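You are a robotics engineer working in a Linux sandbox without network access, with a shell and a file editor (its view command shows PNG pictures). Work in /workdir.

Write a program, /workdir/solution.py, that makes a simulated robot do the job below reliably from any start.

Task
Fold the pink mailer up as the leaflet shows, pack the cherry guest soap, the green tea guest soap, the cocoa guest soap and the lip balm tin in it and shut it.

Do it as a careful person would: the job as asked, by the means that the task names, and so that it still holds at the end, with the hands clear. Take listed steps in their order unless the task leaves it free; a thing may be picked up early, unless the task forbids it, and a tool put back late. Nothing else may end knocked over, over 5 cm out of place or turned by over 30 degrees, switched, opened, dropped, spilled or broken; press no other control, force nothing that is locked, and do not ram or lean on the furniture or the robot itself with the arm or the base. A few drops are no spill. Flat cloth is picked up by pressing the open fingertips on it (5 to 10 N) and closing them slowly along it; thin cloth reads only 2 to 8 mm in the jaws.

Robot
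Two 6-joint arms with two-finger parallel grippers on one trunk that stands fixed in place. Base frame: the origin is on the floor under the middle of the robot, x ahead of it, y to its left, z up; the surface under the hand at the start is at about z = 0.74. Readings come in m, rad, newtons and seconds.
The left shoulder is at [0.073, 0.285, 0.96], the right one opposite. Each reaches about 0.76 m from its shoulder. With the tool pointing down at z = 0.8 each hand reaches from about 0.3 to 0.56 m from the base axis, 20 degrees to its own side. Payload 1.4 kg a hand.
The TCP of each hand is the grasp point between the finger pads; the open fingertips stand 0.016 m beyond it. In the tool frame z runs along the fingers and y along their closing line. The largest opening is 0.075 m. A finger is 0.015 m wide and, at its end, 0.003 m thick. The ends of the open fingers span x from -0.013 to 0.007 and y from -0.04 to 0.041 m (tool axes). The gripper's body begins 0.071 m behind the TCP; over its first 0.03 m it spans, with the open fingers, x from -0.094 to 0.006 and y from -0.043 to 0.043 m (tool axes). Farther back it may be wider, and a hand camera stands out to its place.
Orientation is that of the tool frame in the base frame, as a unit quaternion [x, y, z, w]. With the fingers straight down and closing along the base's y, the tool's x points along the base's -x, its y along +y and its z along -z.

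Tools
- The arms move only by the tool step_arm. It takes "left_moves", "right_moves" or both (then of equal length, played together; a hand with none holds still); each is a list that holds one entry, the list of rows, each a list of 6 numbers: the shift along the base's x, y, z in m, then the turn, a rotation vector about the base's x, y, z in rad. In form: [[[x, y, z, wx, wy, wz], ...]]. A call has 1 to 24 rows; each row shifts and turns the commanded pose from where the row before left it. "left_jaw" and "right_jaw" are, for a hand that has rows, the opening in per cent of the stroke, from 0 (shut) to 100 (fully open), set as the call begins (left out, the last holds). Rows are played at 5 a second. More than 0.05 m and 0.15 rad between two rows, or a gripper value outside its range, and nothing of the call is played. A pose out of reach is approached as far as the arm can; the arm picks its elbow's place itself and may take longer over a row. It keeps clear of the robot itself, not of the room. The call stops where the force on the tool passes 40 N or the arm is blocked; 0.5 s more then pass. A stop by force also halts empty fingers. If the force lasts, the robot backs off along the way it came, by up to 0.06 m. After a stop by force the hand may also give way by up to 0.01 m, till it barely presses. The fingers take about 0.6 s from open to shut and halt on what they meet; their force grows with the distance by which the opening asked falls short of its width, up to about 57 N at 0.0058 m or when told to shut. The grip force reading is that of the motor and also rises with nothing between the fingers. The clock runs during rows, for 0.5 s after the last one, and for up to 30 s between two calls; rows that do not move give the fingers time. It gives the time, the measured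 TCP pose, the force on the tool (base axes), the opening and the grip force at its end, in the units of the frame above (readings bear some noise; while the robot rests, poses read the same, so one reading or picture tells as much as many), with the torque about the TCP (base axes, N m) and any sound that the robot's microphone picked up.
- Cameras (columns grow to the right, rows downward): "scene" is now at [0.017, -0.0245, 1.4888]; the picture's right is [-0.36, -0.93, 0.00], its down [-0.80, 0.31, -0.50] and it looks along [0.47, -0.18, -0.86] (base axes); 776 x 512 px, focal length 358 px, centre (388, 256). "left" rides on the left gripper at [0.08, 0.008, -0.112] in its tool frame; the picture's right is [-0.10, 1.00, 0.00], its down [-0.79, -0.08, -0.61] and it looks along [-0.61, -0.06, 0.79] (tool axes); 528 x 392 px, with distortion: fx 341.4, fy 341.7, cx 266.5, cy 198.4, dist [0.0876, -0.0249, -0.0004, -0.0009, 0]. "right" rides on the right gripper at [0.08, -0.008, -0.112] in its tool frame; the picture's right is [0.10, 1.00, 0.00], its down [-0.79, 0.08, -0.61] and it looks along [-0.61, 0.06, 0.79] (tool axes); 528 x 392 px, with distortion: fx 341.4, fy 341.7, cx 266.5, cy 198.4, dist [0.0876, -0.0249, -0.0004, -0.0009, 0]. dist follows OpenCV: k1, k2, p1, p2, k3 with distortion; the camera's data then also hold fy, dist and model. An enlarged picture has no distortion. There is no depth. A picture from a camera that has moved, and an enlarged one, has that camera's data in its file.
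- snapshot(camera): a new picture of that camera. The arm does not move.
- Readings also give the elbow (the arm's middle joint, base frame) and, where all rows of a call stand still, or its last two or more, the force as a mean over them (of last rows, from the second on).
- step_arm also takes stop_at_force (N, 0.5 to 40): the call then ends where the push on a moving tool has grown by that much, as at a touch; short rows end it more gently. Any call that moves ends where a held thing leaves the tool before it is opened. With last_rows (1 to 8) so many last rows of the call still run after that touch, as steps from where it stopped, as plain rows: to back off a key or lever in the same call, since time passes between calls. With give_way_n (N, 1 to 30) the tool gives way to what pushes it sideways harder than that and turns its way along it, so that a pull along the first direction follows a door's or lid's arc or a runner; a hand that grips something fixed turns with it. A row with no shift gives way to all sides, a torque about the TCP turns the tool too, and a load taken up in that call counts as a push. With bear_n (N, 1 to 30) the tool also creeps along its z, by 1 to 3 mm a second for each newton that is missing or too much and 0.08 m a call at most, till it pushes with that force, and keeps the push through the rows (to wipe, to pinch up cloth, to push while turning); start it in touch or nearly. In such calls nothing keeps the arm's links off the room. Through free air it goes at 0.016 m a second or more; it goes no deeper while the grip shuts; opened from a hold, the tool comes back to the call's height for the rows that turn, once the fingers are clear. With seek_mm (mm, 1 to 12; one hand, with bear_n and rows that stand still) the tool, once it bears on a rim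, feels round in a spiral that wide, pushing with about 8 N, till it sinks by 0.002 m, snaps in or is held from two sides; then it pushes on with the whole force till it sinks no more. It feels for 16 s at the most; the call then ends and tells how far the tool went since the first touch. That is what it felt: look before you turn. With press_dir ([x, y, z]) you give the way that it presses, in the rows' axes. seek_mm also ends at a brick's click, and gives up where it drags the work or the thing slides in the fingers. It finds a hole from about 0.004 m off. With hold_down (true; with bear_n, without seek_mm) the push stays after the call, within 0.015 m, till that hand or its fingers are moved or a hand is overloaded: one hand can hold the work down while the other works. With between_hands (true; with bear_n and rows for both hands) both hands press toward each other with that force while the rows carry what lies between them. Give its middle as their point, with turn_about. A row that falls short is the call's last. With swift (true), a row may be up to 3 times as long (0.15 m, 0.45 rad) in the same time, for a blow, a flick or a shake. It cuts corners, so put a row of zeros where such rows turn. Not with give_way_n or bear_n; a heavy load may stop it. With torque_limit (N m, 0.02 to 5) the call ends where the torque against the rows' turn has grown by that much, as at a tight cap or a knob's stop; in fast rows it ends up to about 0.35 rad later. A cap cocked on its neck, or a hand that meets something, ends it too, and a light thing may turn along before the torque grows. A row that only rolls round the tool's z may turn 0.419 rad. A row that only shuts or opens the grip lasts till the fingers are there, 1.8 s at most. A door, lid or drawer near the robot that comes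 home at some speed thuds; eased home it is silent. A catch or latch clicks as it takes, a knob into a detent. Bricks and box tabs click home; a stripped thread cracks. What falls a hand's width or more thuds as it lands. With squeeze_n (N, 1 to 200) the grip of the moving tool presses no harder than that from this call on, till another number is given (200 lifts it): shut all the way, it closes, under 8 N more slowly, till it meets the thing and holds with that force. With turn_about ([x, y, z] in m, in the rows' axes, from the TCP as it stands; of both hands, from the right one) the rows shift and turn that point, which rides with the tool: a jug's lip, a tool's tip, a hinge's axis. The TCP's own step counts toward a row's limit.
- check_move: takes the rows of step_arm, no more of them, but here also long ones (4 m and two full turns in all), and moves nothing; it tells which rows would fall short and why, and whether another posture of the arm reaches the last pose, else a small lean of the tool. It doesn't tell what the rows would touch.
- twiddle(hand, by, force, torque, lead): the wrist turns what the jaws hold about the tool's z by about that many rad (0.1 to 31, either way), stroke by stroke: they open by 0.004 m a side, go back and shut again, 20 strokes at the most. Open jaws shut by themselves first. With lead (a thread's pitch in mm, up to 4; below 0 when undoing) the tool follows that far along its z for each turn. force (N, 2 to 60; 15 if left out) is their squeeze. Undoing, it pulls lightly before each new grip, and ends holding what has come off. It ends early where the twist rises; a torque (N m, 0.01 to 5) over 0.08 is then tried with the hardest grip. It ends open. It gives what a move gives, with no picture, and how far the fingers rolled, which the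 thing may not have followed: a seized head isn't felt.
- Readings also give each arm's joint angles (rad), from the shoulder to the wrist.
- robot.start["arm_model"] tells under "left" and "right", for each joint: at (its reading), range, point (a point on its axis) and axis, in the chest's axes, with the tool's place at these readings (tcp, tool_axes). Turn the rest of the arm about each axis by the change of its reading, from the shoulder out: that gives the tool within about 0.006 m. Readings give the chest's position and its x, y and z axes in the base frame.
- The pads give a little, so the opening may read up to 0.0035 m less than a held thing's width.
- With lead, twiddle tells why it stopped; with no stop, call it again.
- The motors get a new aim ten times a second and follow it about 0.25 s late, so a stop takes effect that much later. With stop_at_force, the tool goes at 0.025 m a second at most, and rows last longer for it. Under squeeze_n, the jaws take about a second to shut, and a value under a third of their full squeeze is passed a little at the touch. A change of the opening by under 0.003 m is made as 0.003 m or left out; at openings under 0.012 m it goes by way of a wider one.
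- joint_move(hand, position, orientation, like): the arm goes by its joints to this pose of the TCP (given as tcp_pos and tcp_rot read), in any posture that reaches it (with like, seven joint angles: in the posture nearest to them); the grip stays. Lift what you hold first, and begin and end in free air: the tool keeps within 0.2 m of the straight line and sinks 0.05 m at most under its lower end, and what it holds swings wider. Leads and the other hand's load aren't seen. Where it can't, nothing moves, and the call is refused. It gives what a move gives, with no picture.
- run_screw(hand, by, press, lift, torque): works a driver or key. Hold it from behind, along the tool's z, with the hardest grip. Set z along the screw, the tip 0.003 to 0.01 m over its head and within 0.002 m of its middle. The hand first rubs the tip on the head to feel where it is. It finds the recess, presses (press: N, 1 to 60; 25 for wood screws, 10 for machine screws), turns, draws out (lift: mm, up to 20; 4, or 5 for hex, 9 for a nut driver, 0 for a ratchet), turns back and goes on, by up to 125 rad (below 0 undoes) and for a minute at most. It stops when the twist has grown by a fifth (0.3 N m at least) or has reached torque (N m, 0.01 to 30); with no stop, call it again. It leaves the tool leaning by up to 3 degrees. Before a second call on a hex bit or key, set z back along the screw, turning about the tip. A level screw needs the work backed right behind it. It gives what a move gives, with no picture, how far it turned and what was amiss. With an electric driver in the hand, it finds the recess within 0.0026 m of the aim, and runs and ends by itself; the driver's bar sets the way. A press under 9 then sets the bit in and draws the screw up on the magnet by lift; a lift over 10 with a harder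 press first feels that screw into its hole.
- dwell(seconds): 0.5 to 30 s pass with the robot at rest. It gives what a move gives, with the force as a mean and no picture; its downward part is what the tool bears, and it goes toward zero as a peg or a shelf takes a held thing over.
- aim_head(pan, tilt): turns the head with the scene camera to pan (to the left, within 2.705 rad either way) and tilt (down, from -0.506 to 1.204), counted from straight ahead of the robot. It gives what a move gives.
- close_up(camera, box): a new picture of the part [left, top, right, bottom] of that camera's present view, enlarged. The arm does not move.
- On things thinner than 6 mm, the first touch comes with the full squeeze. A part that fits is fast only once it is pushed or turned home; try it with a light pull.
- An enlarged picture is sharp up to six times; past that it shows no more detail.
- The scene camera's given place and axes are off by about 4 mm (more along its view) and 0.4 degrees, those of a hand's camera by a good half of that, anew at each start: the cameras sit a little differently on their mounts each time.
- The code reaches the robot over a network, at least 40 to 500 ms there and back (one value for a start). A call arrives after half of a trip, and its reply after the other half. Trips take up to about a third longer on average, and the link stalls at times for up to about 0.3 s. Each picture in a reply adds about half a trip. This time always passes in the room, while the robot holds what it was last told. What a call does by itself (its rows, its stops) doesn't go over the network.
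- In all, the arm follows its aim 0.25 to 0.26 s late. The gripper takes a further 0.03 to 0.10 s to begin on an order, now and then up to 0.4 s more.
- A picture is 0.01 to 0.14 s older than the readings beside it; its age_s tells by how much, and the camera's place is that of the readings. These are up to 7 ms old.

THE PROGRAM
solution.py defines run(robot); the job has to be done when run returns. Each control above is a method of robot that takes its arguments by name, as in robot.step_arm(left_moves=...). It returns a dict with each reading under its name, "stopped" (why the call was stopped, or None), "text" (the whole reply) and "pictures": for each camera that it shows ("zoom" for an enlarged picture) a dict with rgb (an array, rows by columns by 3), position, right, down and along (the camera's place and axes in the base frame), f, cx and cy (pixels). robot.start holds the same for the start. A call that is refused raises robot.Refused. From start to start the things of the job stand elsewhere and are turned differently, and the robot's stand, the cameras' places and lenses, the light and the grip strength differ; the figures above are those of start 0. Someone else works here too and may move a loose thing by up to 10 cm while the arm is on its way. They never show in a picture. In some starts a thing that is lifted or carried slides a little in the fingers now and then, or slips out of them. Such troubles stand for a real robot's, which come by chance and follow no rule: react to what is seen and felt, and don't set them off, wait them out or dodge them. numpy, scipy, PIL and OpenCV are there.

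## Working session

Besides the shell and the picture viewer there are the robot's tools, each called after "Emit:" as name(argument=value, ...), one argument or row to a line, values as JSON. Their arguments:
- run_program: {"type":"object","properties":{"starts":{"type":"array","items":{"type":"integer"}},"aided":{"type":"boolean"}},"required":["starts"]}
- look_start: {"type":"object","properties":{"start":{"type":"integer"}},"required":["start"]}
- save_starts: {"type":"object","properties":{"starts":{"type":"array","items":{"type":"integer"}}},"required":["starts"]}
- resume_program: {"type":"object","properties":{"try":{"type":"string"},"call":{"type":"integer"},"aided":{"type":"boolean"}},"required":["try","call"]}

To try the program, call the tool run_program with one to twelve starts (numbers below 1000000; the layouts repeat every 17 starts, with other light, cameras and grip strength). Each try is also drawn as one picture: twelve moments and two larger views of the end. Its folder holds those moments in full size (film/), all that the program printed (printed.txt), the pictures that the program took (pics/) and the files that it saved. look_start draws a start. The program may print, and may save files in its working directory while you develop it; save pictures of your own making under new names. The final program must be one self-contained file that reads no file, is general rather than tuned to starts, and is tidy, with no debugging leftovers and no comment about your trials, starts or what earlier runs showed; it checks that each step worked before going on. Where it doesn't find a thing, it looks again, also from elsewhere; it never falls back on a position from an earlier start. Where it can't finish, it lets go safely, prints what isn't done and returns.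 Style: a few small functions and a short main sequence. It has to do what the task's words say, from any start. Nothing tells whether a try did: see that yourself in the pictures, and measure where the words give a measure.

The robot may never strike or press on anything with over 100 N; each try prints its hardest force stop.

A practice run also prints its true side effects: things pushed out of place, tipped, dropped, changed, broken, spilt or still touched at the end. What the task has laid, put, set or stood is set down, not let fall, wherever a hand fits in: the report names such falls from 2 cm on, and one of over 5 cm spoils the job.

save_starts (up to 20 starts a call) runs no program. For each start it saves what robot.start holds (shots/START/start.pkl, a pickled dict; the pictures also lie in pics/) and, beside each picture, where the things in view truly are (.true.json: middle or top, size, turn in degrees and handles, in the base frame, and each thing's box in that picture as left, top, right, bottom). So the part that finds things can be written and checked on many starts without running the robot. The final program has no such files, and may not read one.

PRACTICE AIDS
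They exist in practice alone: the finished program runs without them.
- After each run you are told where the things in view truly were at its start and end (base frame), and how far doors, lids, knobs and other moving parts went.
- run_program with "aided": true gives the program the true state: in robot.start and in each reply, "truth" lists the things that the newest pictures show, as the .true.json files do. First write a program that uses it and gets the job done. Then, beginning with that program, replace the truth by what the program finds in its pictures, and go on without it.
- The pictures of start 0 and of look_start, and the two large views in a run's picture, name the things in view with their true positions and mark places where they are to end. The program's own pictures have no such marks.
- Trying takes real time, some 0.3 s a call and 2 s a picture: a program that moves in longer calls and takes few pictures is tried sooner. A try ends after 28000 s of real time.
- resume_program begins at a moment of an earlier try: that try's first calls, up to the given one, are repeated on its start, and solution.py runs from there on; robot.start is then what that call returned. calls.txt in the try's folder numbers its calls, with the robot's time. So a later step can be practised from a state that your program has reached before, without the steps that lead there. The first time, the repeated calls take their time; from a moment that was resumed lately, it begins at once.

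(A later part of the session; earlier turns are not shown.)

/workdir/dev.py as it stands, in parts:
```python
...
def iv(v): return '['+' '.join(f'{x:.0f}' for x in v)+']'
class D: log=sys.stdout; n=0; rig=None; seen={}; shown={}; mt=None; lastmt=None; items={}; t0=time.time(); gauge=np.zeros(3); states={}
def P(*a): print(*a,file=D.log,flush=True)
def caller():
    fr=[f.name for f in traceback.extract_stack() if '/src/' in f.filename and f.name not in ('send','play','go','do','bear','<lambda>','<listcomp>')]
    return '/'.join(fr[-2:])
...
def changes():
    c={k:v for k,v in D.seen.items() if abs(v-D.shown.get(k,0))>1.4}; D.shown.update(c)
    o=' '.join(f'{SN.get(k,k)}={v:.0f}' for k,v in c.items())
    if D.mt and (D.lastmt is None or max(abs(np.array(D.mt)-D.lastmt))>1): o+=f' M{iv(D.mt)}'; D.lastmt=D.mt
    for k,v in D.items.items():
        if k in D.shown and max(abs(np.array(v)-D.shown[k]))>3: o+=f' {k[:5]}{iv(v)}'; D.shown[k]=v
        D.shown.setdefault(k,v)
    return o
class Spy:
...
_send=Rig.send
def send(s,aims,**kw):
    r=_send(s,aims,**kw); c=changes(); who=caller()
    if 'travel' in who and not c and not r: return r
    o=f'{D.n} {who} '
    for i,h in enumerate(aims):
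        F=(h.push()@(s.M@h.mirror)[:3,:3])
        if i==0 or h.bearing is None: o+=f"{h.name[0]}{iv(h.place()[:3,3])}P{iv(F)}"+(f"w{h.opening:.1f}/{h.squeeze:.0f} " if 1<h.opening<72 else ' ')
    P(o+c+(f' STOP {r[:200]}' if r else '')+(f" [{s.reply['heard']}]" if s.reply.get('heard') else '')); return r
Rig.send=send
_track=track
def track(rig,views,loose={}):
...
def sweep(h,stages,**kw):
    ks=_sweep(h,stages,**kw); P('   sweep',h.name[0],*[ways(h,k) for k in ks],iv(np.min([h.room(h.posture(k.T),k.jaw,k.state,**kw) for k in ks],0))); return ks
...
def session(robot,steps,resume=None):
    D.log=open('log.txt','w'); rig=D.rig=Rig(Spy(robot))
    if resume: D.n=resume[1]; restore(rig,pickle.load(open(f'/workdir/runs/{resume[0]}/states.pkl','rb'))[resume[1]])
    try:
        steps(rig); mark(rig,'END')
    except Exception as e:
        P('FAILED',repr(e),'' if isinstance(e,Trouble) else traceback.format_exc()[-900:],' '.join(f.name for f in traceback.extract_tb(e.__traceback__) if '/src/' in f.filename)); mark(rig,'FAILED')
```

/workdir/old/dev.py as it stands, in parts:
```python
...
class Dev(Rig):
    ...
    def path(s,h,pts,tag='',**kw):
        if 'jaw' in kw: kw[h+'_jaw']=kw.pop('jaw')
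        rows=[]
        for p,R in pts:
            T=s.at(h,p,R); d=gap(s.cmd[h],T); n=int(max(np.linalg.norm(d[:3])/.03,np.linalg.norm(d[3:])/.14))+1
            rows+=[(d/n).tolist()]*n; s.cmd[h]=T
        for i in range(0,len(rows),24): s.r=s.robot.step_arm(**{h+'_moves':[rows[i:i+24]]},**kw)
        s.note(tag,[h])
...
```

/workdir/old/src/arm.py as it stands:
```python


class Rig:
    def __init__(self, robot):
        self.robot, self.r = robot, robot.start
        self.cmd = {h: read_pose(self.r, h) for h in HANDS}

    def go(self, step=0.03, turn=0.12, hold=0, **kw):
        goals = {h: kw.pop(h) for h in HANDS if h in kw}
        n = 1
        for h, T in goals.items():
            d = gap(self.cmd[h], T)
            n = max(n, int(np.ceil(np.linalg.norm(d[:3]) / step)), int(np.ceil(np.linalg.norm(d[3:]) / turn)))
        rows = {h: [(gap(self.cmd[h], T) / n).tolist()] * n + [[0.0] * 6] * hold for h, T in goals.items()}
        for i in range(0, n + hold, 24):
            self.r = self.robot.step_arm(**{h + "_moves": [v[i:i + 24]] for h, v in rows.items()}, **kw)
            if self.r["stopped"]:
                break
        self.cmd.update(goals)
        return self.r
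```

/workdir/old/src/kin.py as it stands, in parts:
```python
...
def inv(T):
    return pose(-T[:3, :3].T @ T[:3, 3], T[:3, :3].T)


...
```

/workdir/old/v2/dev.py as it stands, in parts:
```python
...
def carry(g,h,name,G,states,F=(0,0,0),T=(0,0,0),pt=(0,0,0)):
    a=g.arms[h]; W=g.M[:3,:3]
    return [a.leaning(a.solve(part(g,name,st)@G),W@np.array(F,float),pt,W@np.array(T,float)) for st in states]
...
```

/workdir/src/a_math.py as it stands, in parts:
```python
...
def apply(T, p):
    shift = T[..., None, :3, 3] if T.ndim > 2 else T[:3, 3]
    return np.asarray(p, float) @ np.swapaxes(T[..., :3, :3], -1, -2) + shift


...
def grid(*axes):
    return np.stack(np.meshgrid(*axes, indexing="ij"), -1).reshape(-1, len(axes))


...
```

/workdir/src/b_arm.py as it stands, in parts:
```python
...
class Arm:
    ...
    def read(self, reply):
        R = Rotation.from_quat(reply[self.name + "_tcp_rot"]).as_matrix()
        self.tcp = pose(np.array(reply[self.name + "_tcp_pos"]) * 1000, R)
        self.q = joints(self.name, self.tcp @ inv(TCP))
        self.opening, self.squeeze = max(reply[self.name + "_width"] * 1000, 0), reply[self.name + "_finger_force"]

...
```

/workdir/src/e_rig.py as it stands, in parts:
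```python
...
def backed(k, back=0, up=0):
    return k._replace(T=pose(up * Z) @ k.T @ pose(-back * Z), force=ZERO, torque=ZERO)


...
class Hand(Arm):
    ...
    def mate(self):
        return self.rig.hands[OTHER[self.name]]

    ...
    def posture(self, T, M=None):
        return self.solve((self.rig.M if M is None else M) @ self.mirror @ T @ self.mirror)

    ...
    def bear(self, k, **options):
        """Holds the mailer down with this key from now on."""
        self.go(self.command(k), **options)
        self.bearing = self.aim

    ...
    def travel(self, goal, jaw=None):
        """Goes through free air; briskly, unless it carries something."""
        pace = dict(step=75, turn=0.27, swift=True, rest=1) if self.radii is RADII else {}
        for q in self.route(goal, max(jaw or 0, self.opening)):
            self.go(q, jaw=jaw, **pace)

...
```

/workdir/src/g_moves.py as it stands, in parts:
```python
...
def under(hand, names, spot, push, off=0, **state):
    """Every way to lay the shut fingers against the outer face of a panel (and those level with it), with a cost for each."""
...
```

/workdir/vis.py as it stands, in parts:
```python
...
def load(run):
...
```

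```bash
cd /workdir && for s in 0 9; do echo "#### $s"; cut -c1-220 runs/121_start$s/log.txt; done
```

```text
#### 0
=== 0 survey t=0 real=0
gauge [-5.5  1.2 -0.1] edge 240.0
=== 50 lay_out t=64 real=71
   place l [455 -182 -6] -> [440 -167 -12] 1.4 [25 71 21 58] [37 235 28 95] rim 35
   place r [455 -182 -6] -> [410 -152 18] 7.2 [5 37 21 86] [15 205 28 35] rim 15
   choose l lay_out/drag 0.6 40>-40 [28 229 22 19 99]
   choose r lay_out/drag 0.1 20>-80 [29 262 31 28 99]
53 track  361/0.72 moved [0 0 -0] err [ 0.2  0.1 -0.1]  
56 track  319/0.59 319/0.59 moved [0 0 0] err [0.2 0.2 0. ]  
57 drag/touch_down l[137 128 11]P[5 -2 -4] 
58 drag/touch_down l[134 129 2]P[3 -1 -7] 
59 drag/touch_down r[141 133 16]P[1 -1 -3] 
60 drag/touch_down r[134 131 2]P[1 -0 -5] 
61 lay_out/drag l[134 130 2]P[2 -2 -6] r[129 131 2]P[-2 0 -4] 
62 drag/withdraw l[135 133 38]P[-3 1 4] 
63 drag/withdraw r[156 131 43]P[-1 0 3] 
67 track  394/0.70 moved [14 -14 6] err [ 0.3 -0.1 -0.4]  
   place l [455 -181 -6] -> [440 -166 -12] 1.3 [26 70 21 58] [37 234 28 95] rim 35
   place r [455 -181 -6] -> [410 -151 18] 8.9 [6 34 21 86] [15 205 28 35] rim 15
   choose l lay_out/drag 0.6 40>-40 [27 229 22 18 99]
   choose r lay_out/drag 0.1 20>-80 [29 261 31 28 99]
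70 track  315/0.68 moved [-0 -0 -0] err [ 0.3 -0.3 -0.5]  
73 track  355/0.67 moved [-0 0 0] err [ 0.1 -0.1 -0.3]  
74 drag/touch_down l[135 131 9]P[1 -1 -1] 
75 drag/touch_down l[134 131 2]P[3 -1 -6] 
76 drag/touch_down r[135 132 9]P[-2 -0 5] 
77 drag/touch_down r[134 131 2]P[1 -0 -6] 
78 lay_out/drag l[133 131 2]P[3 -2 -7] r[129 131 2]P[-3 0 -3] 
79 drag/withdraw l[134 136 37]P[-3 1 3] 
80 drag/withdraw r[155 129 38]P[-1 0 4]  M[459 -181 -6 0]
84 track  398/0.70 moved [14 -14 6] err [ 0.5 -0.6 -0.6]  
   place l [454 -180 -7] -> [439 -165 -13] 1.3 [27 70 21 58] [37 233 28 95] rim 25
   place r [454 -180 -7] -> [409 -150 17] 8.4 [6 32 21 86] [16 204 28 35] rim 15
   choose l lay_out/drag 0.6 40>-40 [27 229 22 18 99]
   choose r lay_out/drag 0.1 20>-80 [30 261 31 28 99]
87 track  311/0.68 moved [0 -0 -0] err [ 0.6 -0.6 -0.7]  
90 track  349/0.66 moved [-0 -0 0] err [ 0.4 -0.7 -0.5]  
91 drag/touch_down l[135 130 9]P[1 -1 -1] 
92 drag/touch_down l[134 130 3]P[3 -1 -6] 
93 drag/touch_down r[136 130 10]P[-1 -0 2] 
94 drag/touch_down r[134 128 2]P[1 -0 -5] 
95 lay_out/drag l[134 130 2]P[3 -2 -7] r[131 129 2]P[-3 0 -3] 
96 drag/withdraw l[135 134 42]P[-3 1 3] 
97 drag/withdraw r[160 127 43]P[0 -0 0] 
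101 track  396/0.69 moved [15 -15 6] err [ 0.6 -0.5 -0.6]  
=== 101 take_front_wall left t=139 real=153
   choose r take_front_wall/pin_back_wall 0.1 10>-60 [34 271 31 28 41]
105 track  315/0.69 moved [-0 -0 0] err [ 0.4 -0.9 -0.6]  
106 pin_back_wall/touch_down r[95 -51 14]P[-0 -0 0] 
107 pin_back_wall/touch_down r[90 -49 3]P[0 0 -3] 
108 take_front_wall/pin_back_wall r[88 -47 -1]P[-0 0 -16] 
110 arrive/travel l[-137 101 35]P[0 0 0]  STOP left hand out of reach, approached as far as the arm can
FAILED Trouble('left hand out of reach, approached as far as the arm can')  fold_walls take_front_wall arrive travel go play require
=== 110 FAILED t=154 real=171
#### 9
=== 0 survey t=0 real=0
gauge [-16.1  -3.7  -0.8] edge 230.0
=== 50 lay_out t=79 real=82
   place l [368 -81 21] -> [413 -111 3] 1.8 [43 25 21 133] [26 216 28 35] rim 35
   place r [368 -81 21] -> [428 -96 21] 1.7 [14 61 21 100] [34 222 28 35] rim 25
   choose l lay_out/drag 0.1 20>-100 [45 227 31 28 99]
   choose r lay_out/drag 0.2 30>-40 [36 250 28 25 99]
53 track  278/0.83 moved [-0 -1 -0] err [-0.3 -0.9 -0.1]  
56 track  277/0.79 moved [-0 1 0] err [-0.4  0.4  0.2]  
57 drag/touch_down l[141 127 15]P[1 -2 -4] 
58 drag/touch_down l[134 132 1]P[1 -1 -5] 
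59 drag/touch_down r[135 132 10]P[1 -1 -1] 
60 drag/touch_down r[133 130 3]P[2 -0 -6] 
61 lay_out/drag l[138 133 0]P[5 -5 -8] r[135 137 1]P[9 2 -11] 
62 drag/withdraw l[83 173 42]P[0 1 5] 
63 drag/withdraw r[80 97 42]P[-0 1 1] 
67 track  36/0.07 326/0.75 moved [-60 13 -0] err [-0.3 -1.6 -0. ]  
   place l [368 -82 21] -> [413 -97 -3] 1.7 [39 31 21 116] [34 213 28 35] rim 23
   place r [368 -82 21] -> [428 -97 21] 1.7 [14 61 21 100] [34 221 28 35] rim 25
   choose l lay_out/drag 0.1 20>-100 [45 227 31 27 99]
   choose r lay_out/drag 0.2 30>-40 [36 250 28 24 99]
70 track  272/0.80 moved [0 1 -0] err [-0.  -0.4 -0.1]  
73 track  270/0.78 moved [-0 1 0] err [-0.4  0.2  0.1]  
74 drag/touch_down l[138 128 12]P[0 -1 -3] 
75 drag/touch_down l[133 134 1]P[0 -1 -5] 
76 drag/touch_down r[139 131 15]P[2 -1 -3] 
77 drag/touch_down r[134 129 3]P[2 -0 -6] 
78 lay_out/drag l[137 133 0]P[5 -5 -9] r[136 136 2]P[8 2 -10] 
79 drag/withdraw l[82 173 43]P[0 1 4] 
80 drag/withdraw r[83 95 42]P[0 1 1] 
84 track  34/0.07 329/0.75 moved [-60 15 0] err [ 0.2 -1.5  0.1]  
   place l [368 -82 21] -> [398 -97 -9] 1.8 [34 25 21 111] [36 196 28 29] rim 25
   place r [368 -82 21] -> [428 -97 21] 1.7 [14 62 21 100] [34 222 28 35] rim 25
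   choose l lay_out/drag 0.1 20>-100 [45 227 31 27 99]
   choose r lay_out/drag 0.2 30>-40 [36 250 28 24 99]
87 track  275/0.81 moved [0 1 -0] err [ 0.3 -0.5  0. ]  
90 track  270/0.78 moved [-1 1 0] err [-0.3  0.   0. ]  
91 drag/touch_down l[137 128 12]P[0 -1 -2] 
92 drag/touch_down l[133 133 1]P[1 -1 -5] 
93 drag/touch_down r[142 131 16]P[2 -1 -4] 
94 drag/touch_down r[135 131 3]P[2 -1 -6] 
95 lay_out/drag l[137 133 0]P[5 -5 -8] r[137 137 1]P[8 2 -9] 
96 drag/withdraw l[81 173 42]P[0 1 4] 
97 drag/withdraw r[82 96 42]P[0 1 1] 
101 track  35/0.07 333/0.77 moved [-60 15 -0] err [ 0.  -1.3  0.1]  
=== 101 take_front_wall right t=162 real=169
   choose l take_front_wall/pin_back_wall 0.2 30>-100 [17 220 30 26 81]
105 track  203/0.80 moved [1 -0 0] err [ 1.1 -1.8  0.5]  
106 pin_back_wall/touch_down l[96 -51 18]P[-0 -1 0] 
107 pin_back_wall/touch_down l[93 -48 6]P[0 -0 -3] 
108 take_front_wall/pin_back_wall l[90 -45 1]P[-0 1 -15] 
111 track  233/0.78 moved [-2 1 -0] err [-1.2 -1.2  0.1]  
112 fold_walls/take_front_wall r[-102 61 15]P[1 1 -3] 
113 fold_walls/take_front_wall r[-105 62 5]P[1 0 -4] 
114 fold_walls/take_front_wall r[-87 62 7]P[6 -0 -3] 
115 fold_walls/take_front_wall r[-94 56 28]P[-2 3 8] B=2 M[384 -77 22 2]
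116 fold_walls/take_front_wall r[-65 48 97]P[-4 1 8] F=6 B=25 M[390 -74 22 25]
117 fold_walls/take_front_wall r[-40 39 117]P[1 -0 1]w24.7/1 ro=2 B=42 M[401 -68 21 43]
118 fold_walls/take_front_wall r[-42 39 117]P[3 -1 -1]w2.3/57 B=45 M[403 -67 21 45]
119 take_front_wall/withdraw l[91 -42 41]P[0 2 3] B=37 L=5 M[411 -64 21 43]
=== 119 raise_walls right t=195 real=224
   sweep l 60>-60 60>-60 70>-100 70>-120 60>-120 50>-120 50>-120 [19 106 28 4 99]
122 fold_walls/raise_walls r[-47 40 206]P[-3 1 3]w2.3/57 F=1 M[399 -71 21 47]
123 fold_walls/raise_walls l[156 131 19]P[1 -3 -2] B=23 L=2
124 fold_walls/raise_walls r[-39 36 124]P[7 -2 -8]w2.3/57 lo=5 F=22 B=25 lw=-2 M[405 -52 24 33]
125 fold_walls/raise_walls l[55 93 120]P[-0 -0 -1] lo=0 F=16 B=31 M[414 -65 22 39] cherr[450 208 757 1 0]
126 fold_walls/raise_walls l[54 93 120]P[-0 -0 -1] 
127 fold_walls/raise_walls l[54 92 120]P[-0 -0 -1] 
128 fold_walls/raise_walls r[-60 43 34]P[-2 -1 -2]w2.3/56 rfe=-3 F=88 B=17 lw=1 M[388 -71 23 3]
129 fold_walls/raise_walls l[98 126 123]P[0 1 1] 
130 fold_walls/raise_walls r[-57 43 34]P[0 -2 -4]w2.3/57 
134 track  209/0.41 35/0.08 moved [6 7 1] err [ 0.5 -0.5 -0.4] B59(17) 
=== 134 hold_box right t=227 real=307
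   place l [372 -75 22] -> [402 -135 -20] 3.7 [37 128 26 20] [29 91 65 172] rim 59
135 hold_box/shift r[-67 60 34]P[-1 -1 -1]w2.3/57 rfe=-1 F=86 M[427 -131 -18 2]
136 fold_side/hold_box r[-64 51 31]P[-2 0 -6]w2.3/57  M[421 -135 -18 1]
139 track  202/0.43 202/0.43 moved [1 -5 1] err [-1.  -1.4 -0.4] B57(17) 
=== 139 fold_ear left t=235 real=331
   sweep l 50>-80 50>-80 50>-80 50>-80 60>-80 60>-80 60>-80 [32 128 33 10 96]
142 track  218/0.45 43/0.09 moved [0 -0 -0] err [ 0.1 -1.7 -0.5] B57(17) 
143 fold_ear/push_round l[-46 69 31]P[-1 -1 -0] lfe=163 F=88 M[421 -138 -19 0]
144 fold_ear/push_round l[-46 69 31]P[-1 -1 -0] 
145 fold_ear/push_round l[-41 149 73]P[-1 2 1] lfe=94
=== 145 fold_ear left t=250 real=363
   sweep l 60>-60 60>-60 60>-60 60>-60 60>-60 60>-60 60>-60 [30 180 14 9 83]
149 track  122/0.36 44/0.10 moved [-1 -2 -1] err [-0.5 -0.9 -0.1] lfe86(94) B57(17) 
150 fold_ear/push_round l[53 70 46]P[1 -1 -1] B=12
151 fold_ear/push_round l[53 70 46]P[1 -1 -1] 
152 fold_ear/push_round l[20 152 69]P[-2 2 1] 
=== 152 raise_flap left t=265 real=396
155 track FAIL 130/0.26 62/0.11 moved [0 0 0] err [-0.5 -0.9 -0.1] lfe86(94) lbe86(-1) B57(12) 
158 track FAIL 132/0.28 132/0.28 moved [0 0 0] err [-0.5 -0.9 -0.1] lfe86(94) lbe86(-1) B57(12) 
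161 track  187/0.40 188/0.40 moved [-1 -2 -0] err [-1.4 -3.  -0.2] lfe88(94) lbe86(-1) B57(12) 
164 track FAIL 122/0.25 66/0.12 moved [0 0 0] err [-1.4 -3.  -0.2] lfe88(94) lbe86(-1) B57(12) 
167 track FAIL 139/0.29 137/0.29 moved [0 0 0] err [-1.4 -3.  -0.2] lfe88(94) lbe86(-1) B57(12) 
170 track  191/0.41 191/0.41 moved [-0 -0 -0] err [-1.4 -3.1 -0.2] lbe86(-1) B57(12) 
173 track FAIL 124/0.25 64/0.11 moved [0 0 0] err [-1.4 -3.1 -0.2] lbe86(-1) B57(12) 
176 track FAIL 151/0.32 151/0.32 moved [0 0 0] err [-1.4 -3.1 -0.2] lbe86(-1) B57(12) 
179 track  199/0.42 199/0.42 moved [0 0 0] err [-1.4 -2.9 -0.2] lbe86(-1) B57(12) 
FAILED Trouble('the mailer does not stay in its place')  fold_next_side fold_side raise_flap arrive
=== 179 FAILED t=296 real=485
```

```bash
cd /workdir && ls runs/121_start14/ runs/121_start14/pics | tail -30; cat mont.py; sed -n 108,112p runs/121_start0/calls.txt | cut -c1-600; sed -n 62,64p runs/121_start1/calls.txt | cut -c1-400
```

```text
065_zoom.json
065_zoom.png
067_zoom.json
067_zoom.png
068_zoom.json
068_zoom.png
081_zoom.json
081_zoom.png
082_zoom.json
082_zoom.png
086_zoom.json
086_zoom.png
087_zoom.json
087_zoom.png
093_zoom.json
093_zoom.png
094_zoom.json
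094_zoom.png
122_zoom.json
122_zoom.png
123_zoom.json
123_zoom.png
125_zoom.json
125_zoom.png
126_zoom.json
126_zoom.png
128_zoom.json
128_zoom.png
129_zoom.json
129_zoom.png
import sys,glob
from PIL import Image,ImageDraw
# mont.py out cols width files...
out,cols,w=sys.argv[1],int(sys.argv[2]),int(sys.argv[3]); fs=sys.argv[4:]
ims=[Image.open(f).convert('RGB') for f in fs]
h=max(int(i.height*w/i.width) for i in ims)
W=Image.new('RGB',(w*cols,h*((len(ims)+cols-1)//cols)))
for k,(i,f) in enumerate(zip(ims,fs)):
    i=i.resize((w,int(i.height*w/i.width)),Image.LANCZOS); ImageDraw.Draw(i).text((3,3),f.split('/')[-1][:-4],fill=(255,255,0))
    W.paste(i,((k%cols)*w,(k//cols)*h))
W.save('pics/'+out+'.png')
108 149.9 s step_arm
109 152.6 s step_arm
110 153.5 s step_arm
62 79.4 s step_arm
63 82.3 s step_arm
```

```bash
cd /workdir && ls runs/121_start14/ runs/121_start14/film; ls runs/121_start14/pics | grep -v zoom | head; sed -n 1,60p old/v2/dev.py | cut -c1-260 | grep -n -i "pic\|snap\|zoom" | head -20
```

```text
runs/121_start14/:
calls.txt
film
film.png
ground.png
log.txt
pics
printed.txt
solution.py
states.pkl
survey.txt
track054.pkl
track057.pkl
track068.pkl
track072.pkl
track078.pkl
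track101.pkl
track104.pkl
track107.pkl

runs/121_start14/film:
00_0s.png
01_12s.png
02_26s.png
03_41s.png
04_52s.png
05_65s.png
06_83s.png
07_94s.png
08_105s.png
09_117s.png
10_137s.png
11_151s.png
000_left.json
000_left.png
000_right.json
000_right.png
000_scene.json
000_scene.png
1:import glob,pickle,os,copy,time
21:        cal=pickle.load(open(f'/workdir/cal_{start}.pkl','rb'))
24:            st=pickle.load(open(f'/workdir/runs/{resume[0]}/states.pkl','rb')); s.states={k:v for k,v in st.items() if k<=resume[1]}
27:        else: s.cam={k:v for k,v in robot.start['pictures']['scene'].items() if k!='rgb'}
49:        s.states[s.robot.n]=copy.deepcopy(({h:vars(a) for h,a in s.arms.items()},s.M,s.cam,s.angles,s.clutter)); pickle.dump(s.states,open('states.pkl','wb'))
```

View /workdir/runs/121_start14/film.png

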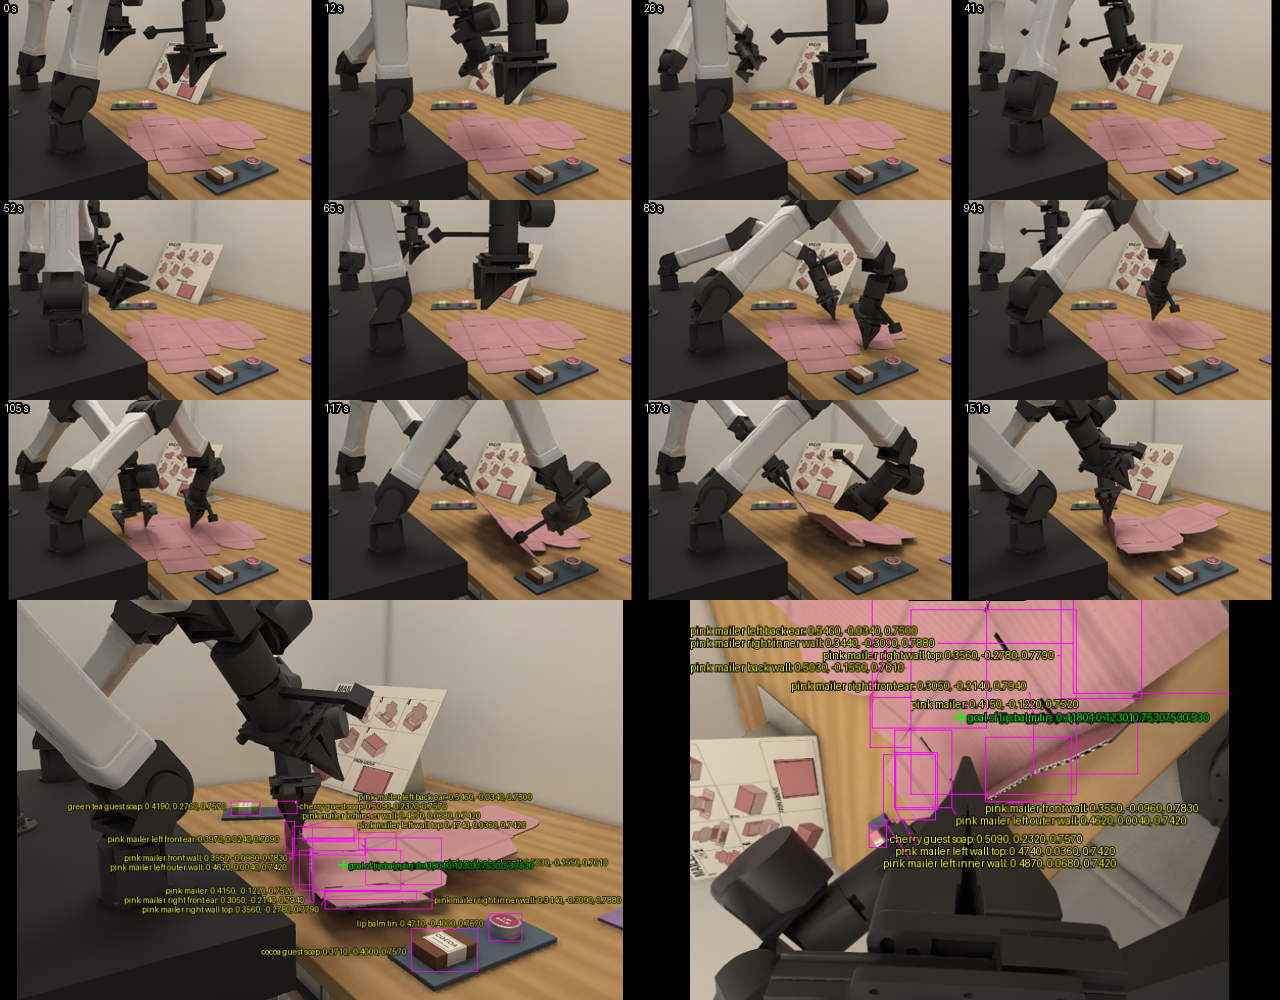

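```bash
cd /workdir && python3 - <<'E'
p='dev.py'; s=open(p).read()
s=s.replace("""def send(s,aims,**kw):
    r=_send(s,aims,**kw); c=changes(); who=caller()
    if 'travel' in who and not c and not r: return r
""","""def shot(s,cams=None):
    for cam in cams or D.film:
        if cam=='scene':
            first=s.robot.start['pictures']['scene']; p=apply(inv(s.scene)@s.M,grid([-130,260],[-230,230],[0,170])); px=p[:,:2]/p[:,2:]*first['f']+[first['cx'],first['cy']]
            size=np.array(first['rgb'].shape[1::-1]); box=[*np.clip(px.min(0),0,size-80),*np.clip(px.max(0),80,size)]
        else: box=[0,0,528,392]
        n=D.n; cv2.imwrite(f'f{n:03d}{cam[0]}.png',s.robot.close_up(camera=cam,box=[int(k) for k in box])['pictures']['zoom']['rgb'][...,::-1])
def send(s,aims,**kw):
    r=_send(s,aims,**kw); c=changes(); who=caller()
    if 'travel' in who and not c and not r: return r
    if r: P('   TEXT',s.reply['text'][:300].replace('\\n',' '),*[f'{h.name[0]} q{np.degrees(h.q)} aim{np.degrees(p[-1])}' for h,p in aims.items()])
""")
s=s.replace("""if s.reply.get('heard') else '')); return r""","""if s.reply.get('heard') else ''))
    if D.film and D.when(who): shot(s)
    return r""")
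s=s.replace("class D: log=sys.stdout;","class D: film=(); when=lambda who:True; log=sys.stdout;")
open(p,'w').write(s)
E
cat > solution.py <<'E'
exec(open('/workdir/dev.py').read())
def steps(rig):
    D.film=['scene']
    hand=rig.hands['left']; mate=hand.mate; lifted = dict(lift=100, swing=46, back=22, front=0)
    stages = [under(mate, ["lid", "wing"], (185, v), push, off, **state) for v, push, off, state in (
        (128, 0, 10, lifted), *((v, 1, 0, dict(swing=50, back=back, lid=4)) for v, back in ((122, 74), (112, 98), (100, 122), (90, 143))),
        (125, 0, 25, dict(swing=0, back=88)))]
    outside, inside, *keys, clear = sweep(mate, [(backed(stages[0][0], 40), stages[0][1]), *stages], mates=())
    mate.travel(mate.posture(backed(outside, 10, 30).T))
    hand.do(carry(hand, **lifted), step=20)
    mate.do(outside); mate.do(inside)
    hand.do(carry(hand, lift=50, swing=48, front=2), step=20)
    hand.bear(carry(hand, -2 * Z, swing=50, front=5), step=20)
    for k in keys[:2]: mate.do(k, step=20)
def run(robot): session(robot, steps, ('121_start14',86))
E
```

```text
(no output)
```

Emit:
resume_program(
  try="121_start14",
  call=86,
  aided=true,
)

```text
start 14: the program crashed; ended at 115 s after 0 calls; force stops 0; side effects: mailer front is still touched; picture: runs/122_start14/film.png
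truly, at the start (base frame, m): pink mailer middle [0.412, -0.109, 0.741], turned -109.0 degrees; cherry guest soap middle [0.509, 0.232, 0.757], turned 64.0 degrees; pink mailer inside top [0.416, -0.11, 0.743], turned -109.0 degrees; green tea guest soap middle [0.419, 0.276, 0.757], turned 64.0 degrees; cocoa guest soap middle [0.371, -0.4, 0.757], turned -90.0 degrees; lip balm tin middle [0.471, -0.4, 0.757], turned -90.0 degrees; pink mailer right outer wall middle [0.367, -0.236, 0.741], turned to 0.0 degrees (shut 90.0, open 0.0); pink mailer right wall top middle [0.356, -0.269, 0.741], turned to 0.0 degrees (shut 90.0, open 0.0); pink mailer right inner wall middle [0.344, -0.302, 0.741], turned to 0.0 degrees (shut 90.0, open 0.0); pink mailer right back ear middle [0.458, -0.261, 0.741], turned to 0.0 degrees (shut 90.0, open 0.0); pink mailer right front ear middle [0.28, -0.199, 0.741], turned to -0.0 degrees (shut 90.0, open 0.0); sample board middle [0.421, -0.4, 0.744], turned -90.0 degrees; pink mailer back wall middle [0.502, -0.14, 0.741], turned to -0.0 degrees (shut 90.0, open 0.0); pink mailer front wall middle [0.322, -0.077, 0.741], turned to 0.0 degrees (shut 90.0, open 0.0); pink mailer right lid wing middle [0.554, -0.281, 0.741], turned to 0.0 degrees (shut 90.0, open 0.0); pink mailer left front ear middle [0.365, 0.044, 0.741], turned to -0.0 degrees (shut 90.0, open 0.0)
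truly, at the end (base frame, m): pink mailer middle [0.44, -0.123, 0.798], turned -109.0 degrees; cherry guest soap middle [0.509, 0.232, 0.757], turned 64.0 degrees; pink mailer inside top [0.443, -0.124, 0.796], turned -109.0 degrees; green tea guest soap middle [0.419, 0.276, 0.757], turned 64.0 degrees; cocoa guest soap middle [0.371, -0.4, 0.757], turned -90.0 degrees; lip balm tin middle [0.471, -0.4, 0.757], turned -90.0 degrees; pink mailer front wall middle [0.377, -0.101, 0.866], turned to 6.4 degrees (shut 90.0, open 0.0); pink mailer back wall middle [0.513, -0.148, 0.75], turned to 37.4 degrees (shut 90.0, open 0.0); pink mailer left front ear middle [0.419, 0.021, 0.864], turned to -0.0 degrees (shut 90.0, open 0.0); pink mailer left back ear middle [0.553, -0.026, 0.749], turned to 0.0 degrees (shut 90.0, open 0.0); pink mailer left outer wall middle [0.484, 0.005, 0.797], turned to 0.9 degrees (shut 90.0, open 0.0); pink mailer lid middle [0.602, -0.179, 0.745], turned to 5.0 degrees (shut 90.0, open 0.0); pink mailer left wall top middle [0.495, 0.038, 0.797], turned to -0.0 degrees (shut 90.0, open 0.0); pink mailer left lid wing middle [0.64, -0.07, 0.744], turned to 0.2 degrees (shut 90.0, open 0.0); pink mailer left inner wall middle [0.507, 0.07, 0.797], turned to -0.0 degrees (shut 90.0, open 0.0); pink mailer right back ear middle [0.47, -0.27, 0.752], turned to 0.0 degrees (shut 90.0, open 0.0)
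truly, parts that move: pink mailer right outer wall turns from 90 (shut) to 0 (open) degrees: 0 at the start, 0 to 0 on the way, 0 at the end; pink mailer right wall top turns from 90 (shut) to 0 (open) degrees: 0 at the start, 0 to 0 on the way, 0 at the end; pink mailer right inner wall turns from 90 (shut) to 0 (open) degrees: 0 at the start, 0 to 0 on the way, 0 at the end; pink mailer right back ear turns from 90 (shut) to 0 (open) degrees: 0 at the start, 0 to 0 on the way, 0 at the end; pink mailer right front ear turns from 90 (shut) to 0 (open) degrees: -0 at the start, -0 to -0 on the way, -0 at the end; pink mailer back wall turns from 90 (shut) to 0 (open) degrees: -0 at the start, -0 to 47.1 on the way, 37.4 at the end; pink mailer front wall turns from 90 (shut) to 0 (open) degrees: 0 at the start, 0 to 6.4 on the way, 6.4 at the end; pink mailer right lid wing turns from 90 (shut) to 0 (open) degrees: 0 at the start, 0 to 0 on the way, 0 at the end
Traceback (most recent call last):
  File "solution.py", line 15, in run
    def run(robot): session(robot, steps, ('121_start14',86))
                    ~~~~~~~^^^^^^^^^^^^^^^^^^^^^^^^^^^^^^^^^^
  File "<string>", line 104, in session
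  File "/workdir/src/e_rig.py", line 41, in __init__
    self.hands = {name: Hand(self, name) for name in SIDE}
                        ~~~~^^^^^^^^^^^^
  File "/workdir/src/e_rig.py", line 115, in __init__
    super().__init__(name, rig.reply)
    ~~~~~~~~~~~~~~~~^^^^^^^^^^^^^^^^^
  File "/workdir/src/b_arm.py", line 95, in __init__
    self.mount = TCP @ inv(self.tcp) @ camera_pose(reply["pictures"][name])
                                                   ~~~~~~~~~~~~~~~~~^^^^^^
KeyError: 'left'
```

```bash
cd /workdir && python3 - <<'E'
p='dev.py'; s=open(p).read()
s=s.replace("""    D.log=open('log.txt','w'); rig=D.rig=Rig(Spy(robot))
""","""    D.log=open('log.txt','w'); spy=Spy(robot)
    if resume:
        f=f'/workdir/runs/{resume[0]}/start.pkl'
        spy.start={**robot.start,'pictures':pickle.load(open(f if os.path.exists(f) else f'/workdir/shots/{resume[0].split("start")[1]}/start.pkl','rb'))['pictures']}
    pickle.dump(spy.start,open('start.pkl','wb')); rig=D.rig=Rig(spy)
""")
open(p,'w').write(s)
E
```

```text
(no output)
```

Emit:
resume_program(
  try="121_start14",
  call=86,
  aided=true,
)

```text
start 14: the program ran to its end; ended at 129 s after 17 calls; force stops 0; side effects: mailer front is still touched; mailer right inner is still touched; picture: runs/123_start14/film.png
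truly, at the start (base frame, m): pink mailer middle [0.412, -0.109, 0.741], turned -109.0 degrees; cherry guest soap middle [0.509, 0.232, 0.757], turned 64.0 degrees; pink mailer inside top [0.416, -0.11, 0.743], turned -109.0 degrees; green tea guest soap middle [0.419, 0.276, 0.757], turned 64.0 degrees; cocoa guest soap middle [0.371, -0.4, 0.757], turned -90.0 degrees; lip balm tin middle [0.471, -0.4, 0.757], turned -90.0 degrees; pink mailer right outer wall middle [0.367, -0.236, 0.741], turned to 0.0 degrees (shut 90.0, open 0.0); pink mailer right wall top middle [0.356, -0.269, 0.741], turned to 0.0 degrees (shut 90.0, open 0.0); pink mailer right inner wall middle [0.344, -0.302, 0.741], turned to 0.0 degrees (shut 90.0, open 0.0); pink mailer right back ear middle [0.458, -0.261, 0.741], turned to 0.0 degrees (shut 90.0, open 0.0); pink mailer right front ear middle [0.28, -0.199, 0.741], turned to -0.0 degrees (shut 90.0, open 0.0); sample board middle [0.421, -0.4, 0.744], turned -90.0 degrees; pink mailer back wall middle [0.502, -0.14, 0.741], turned to -0.0 degrees (shut 90.0, open 0.0); pink mailer front wall middle [0.322, -0.077, 0.741], turned to 0.0 degrees (shut 90.0, open 0.0); pink mailer right lid wing middle [0.554, -0.281, 0.741], turned to 0.0 degrees (shut 90.0, open 0.0); pink mailer left front ear middle [0.365, 0.044, 0.741], turned to -0.0 degrees (shut 90.0, open 0.0)
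truly, at the end (base frame, m): pink mailer middle [0.443, -0.118, 0.803], turned -110.0 degrees; cherry guest soap middle [0.509, 0.232, 0.757], turned 64.0 degrees; pink mailer inside top [0.447, -0.12, 0.801], turned -110.0 degrees; green tea guest soap middle [0.419, 0.276, 0.757], turned 64.0 degrees; cocoa guest soap middle [0.371, -0.4, 0.757], turned -90.0 degrees; lip balm tin middle [0.471, -0.4, 0.757], turned -90.0 degrees; pink mailer front wall middle [0.381, -0.091, 0.868], turned to 15.5 degrees (shut 90.0, open 0.0); pink mailer right back ear middle [0.474, -0.269, 0.767], turned to 0.0 degrees (shut 90.0, open 0.0); pink mailer right lid wing middle [0.568, -0.29, 0.759], turned to -0.2 degrees (shut 90.0, open 0.0); pink mailer left front ear middle [0.425, 0.029, 0.859], turned to -0.0 degrees (shut 90.0, open 0.0); pink mailer right outer wall middle [0.402, -0.245, 0.817], turned to 11.8 degrees (shut 90.0, open 0.0); pink mailer right wall top middle [0.395, -0.279, 0.825], turned to 7.1 degrees (shut 90.0, open 0.0); pink mailer right inner wall middle [0.393, -0.31, 0.838], turned to 6.4 degrees (shut 90.0, open 0.0); pink mailer left outer wall middle [0.489, 0.008, 0.794], turned to 0.4 degrees (shut 90.0, open 0.0); pink mailer back wall middle [0.519, -0.149, 0.758], turned to 31.0 degrees (shut 90.0, open 0.0); pink mailer lid middle [0.606, -0.181, 0.751], turned to 5.2 degrees (shut 90.0, open 0.0)
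truly, parts that move: pink mailer right outer wall turns from 90 (shut) to 0 (open) degrees: 0 at the start, -2 to 11.8 on the way, 11.8 at the end; pink mailer right wall top turns from 90 (shut) to 0 (open) degrees: 0 at the start, -1.1 to 7.1 on the way, 7.1 at the end; pink mailer right inner wall turns from 90 (shut) to 0 (open) degrees: 0 at the start, -0.9 to 6.4 on the way, 6.4 at the end; pink mailer right back ear turns from 90 (shut) to 0 (open) degrees: 0 at the start, 0 to 0 on the way, 0 at the end; pink mailer right front ear turns from 90 (shut) to 0 (open) degrees: -0 at the start, -0 to -0 on the way, -0 at the end; pink mailer back wall turns from 90 (shut) to 0 (open) degrees: -0 at the start, -0 to 37.4 on the way, 31 at the end; pink mailer front wall turns from 90 (shut) to 0 (open) degrees: 0 at the start, 0 to 19.3 on the way, 15.5 at the end; pink mailer right lid wing turns from 90 (shut) to 0 (open) degrees: 0 at the start, -2.4 to 9.1 on the way, -0.2 at the end
```

```bash
cd /workdir && cat > last.sh <<'E'
d=${D:-$(ls -d runs/* | sort | tail -1)}; echo $d; cut -c1-230 $d/log.txt; f=$(ls $d/f[0-9]*.png 2>/dev/null); [ -n "$f" ] && python3 mont.py m ${1:-3} ${2:-520} $f
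E
bash last.sh
```

```text
runs/123_start14
   sweep r 60>-60 60>-60 70>-80 70>-80 60>-100 40>-120 40>-100 [15 159 29 3 99]
87 travel r[146 141 64]P[-1 1 2] F=6 B=37 L=5 ro=-2 M[441 -123 -19 44]
90  l[-48 41 203]P[-4 2 4]w2.1/60 F=1 M[427 -114 -19 47]
92  r[142 159 42]P[0 -0 -0] 
94  r[156 128 22]P[1 -1 -1] B=24 L=2
96  l[-40 37 183]P[4 -2 -4]w2.1/60 F=4 B=27 M[433 -123 -20 45]
98  l[-39 39 132]P[3 -1 -5]w2.4/59 F=18 rw=-2 ro=0 M[436 -130 -21 37]
100  r[180 122 34]P[-0 0 2] B=33 rw=9 M[448 -120 -19 35]
102  r[166 116 71]P[-1 -1 1] F=16 B=31 L=5 rw=-0 ro=12 rt=7 ri=6 M[443 -118 -20 39]
=== 103 END t=129 real=44
```

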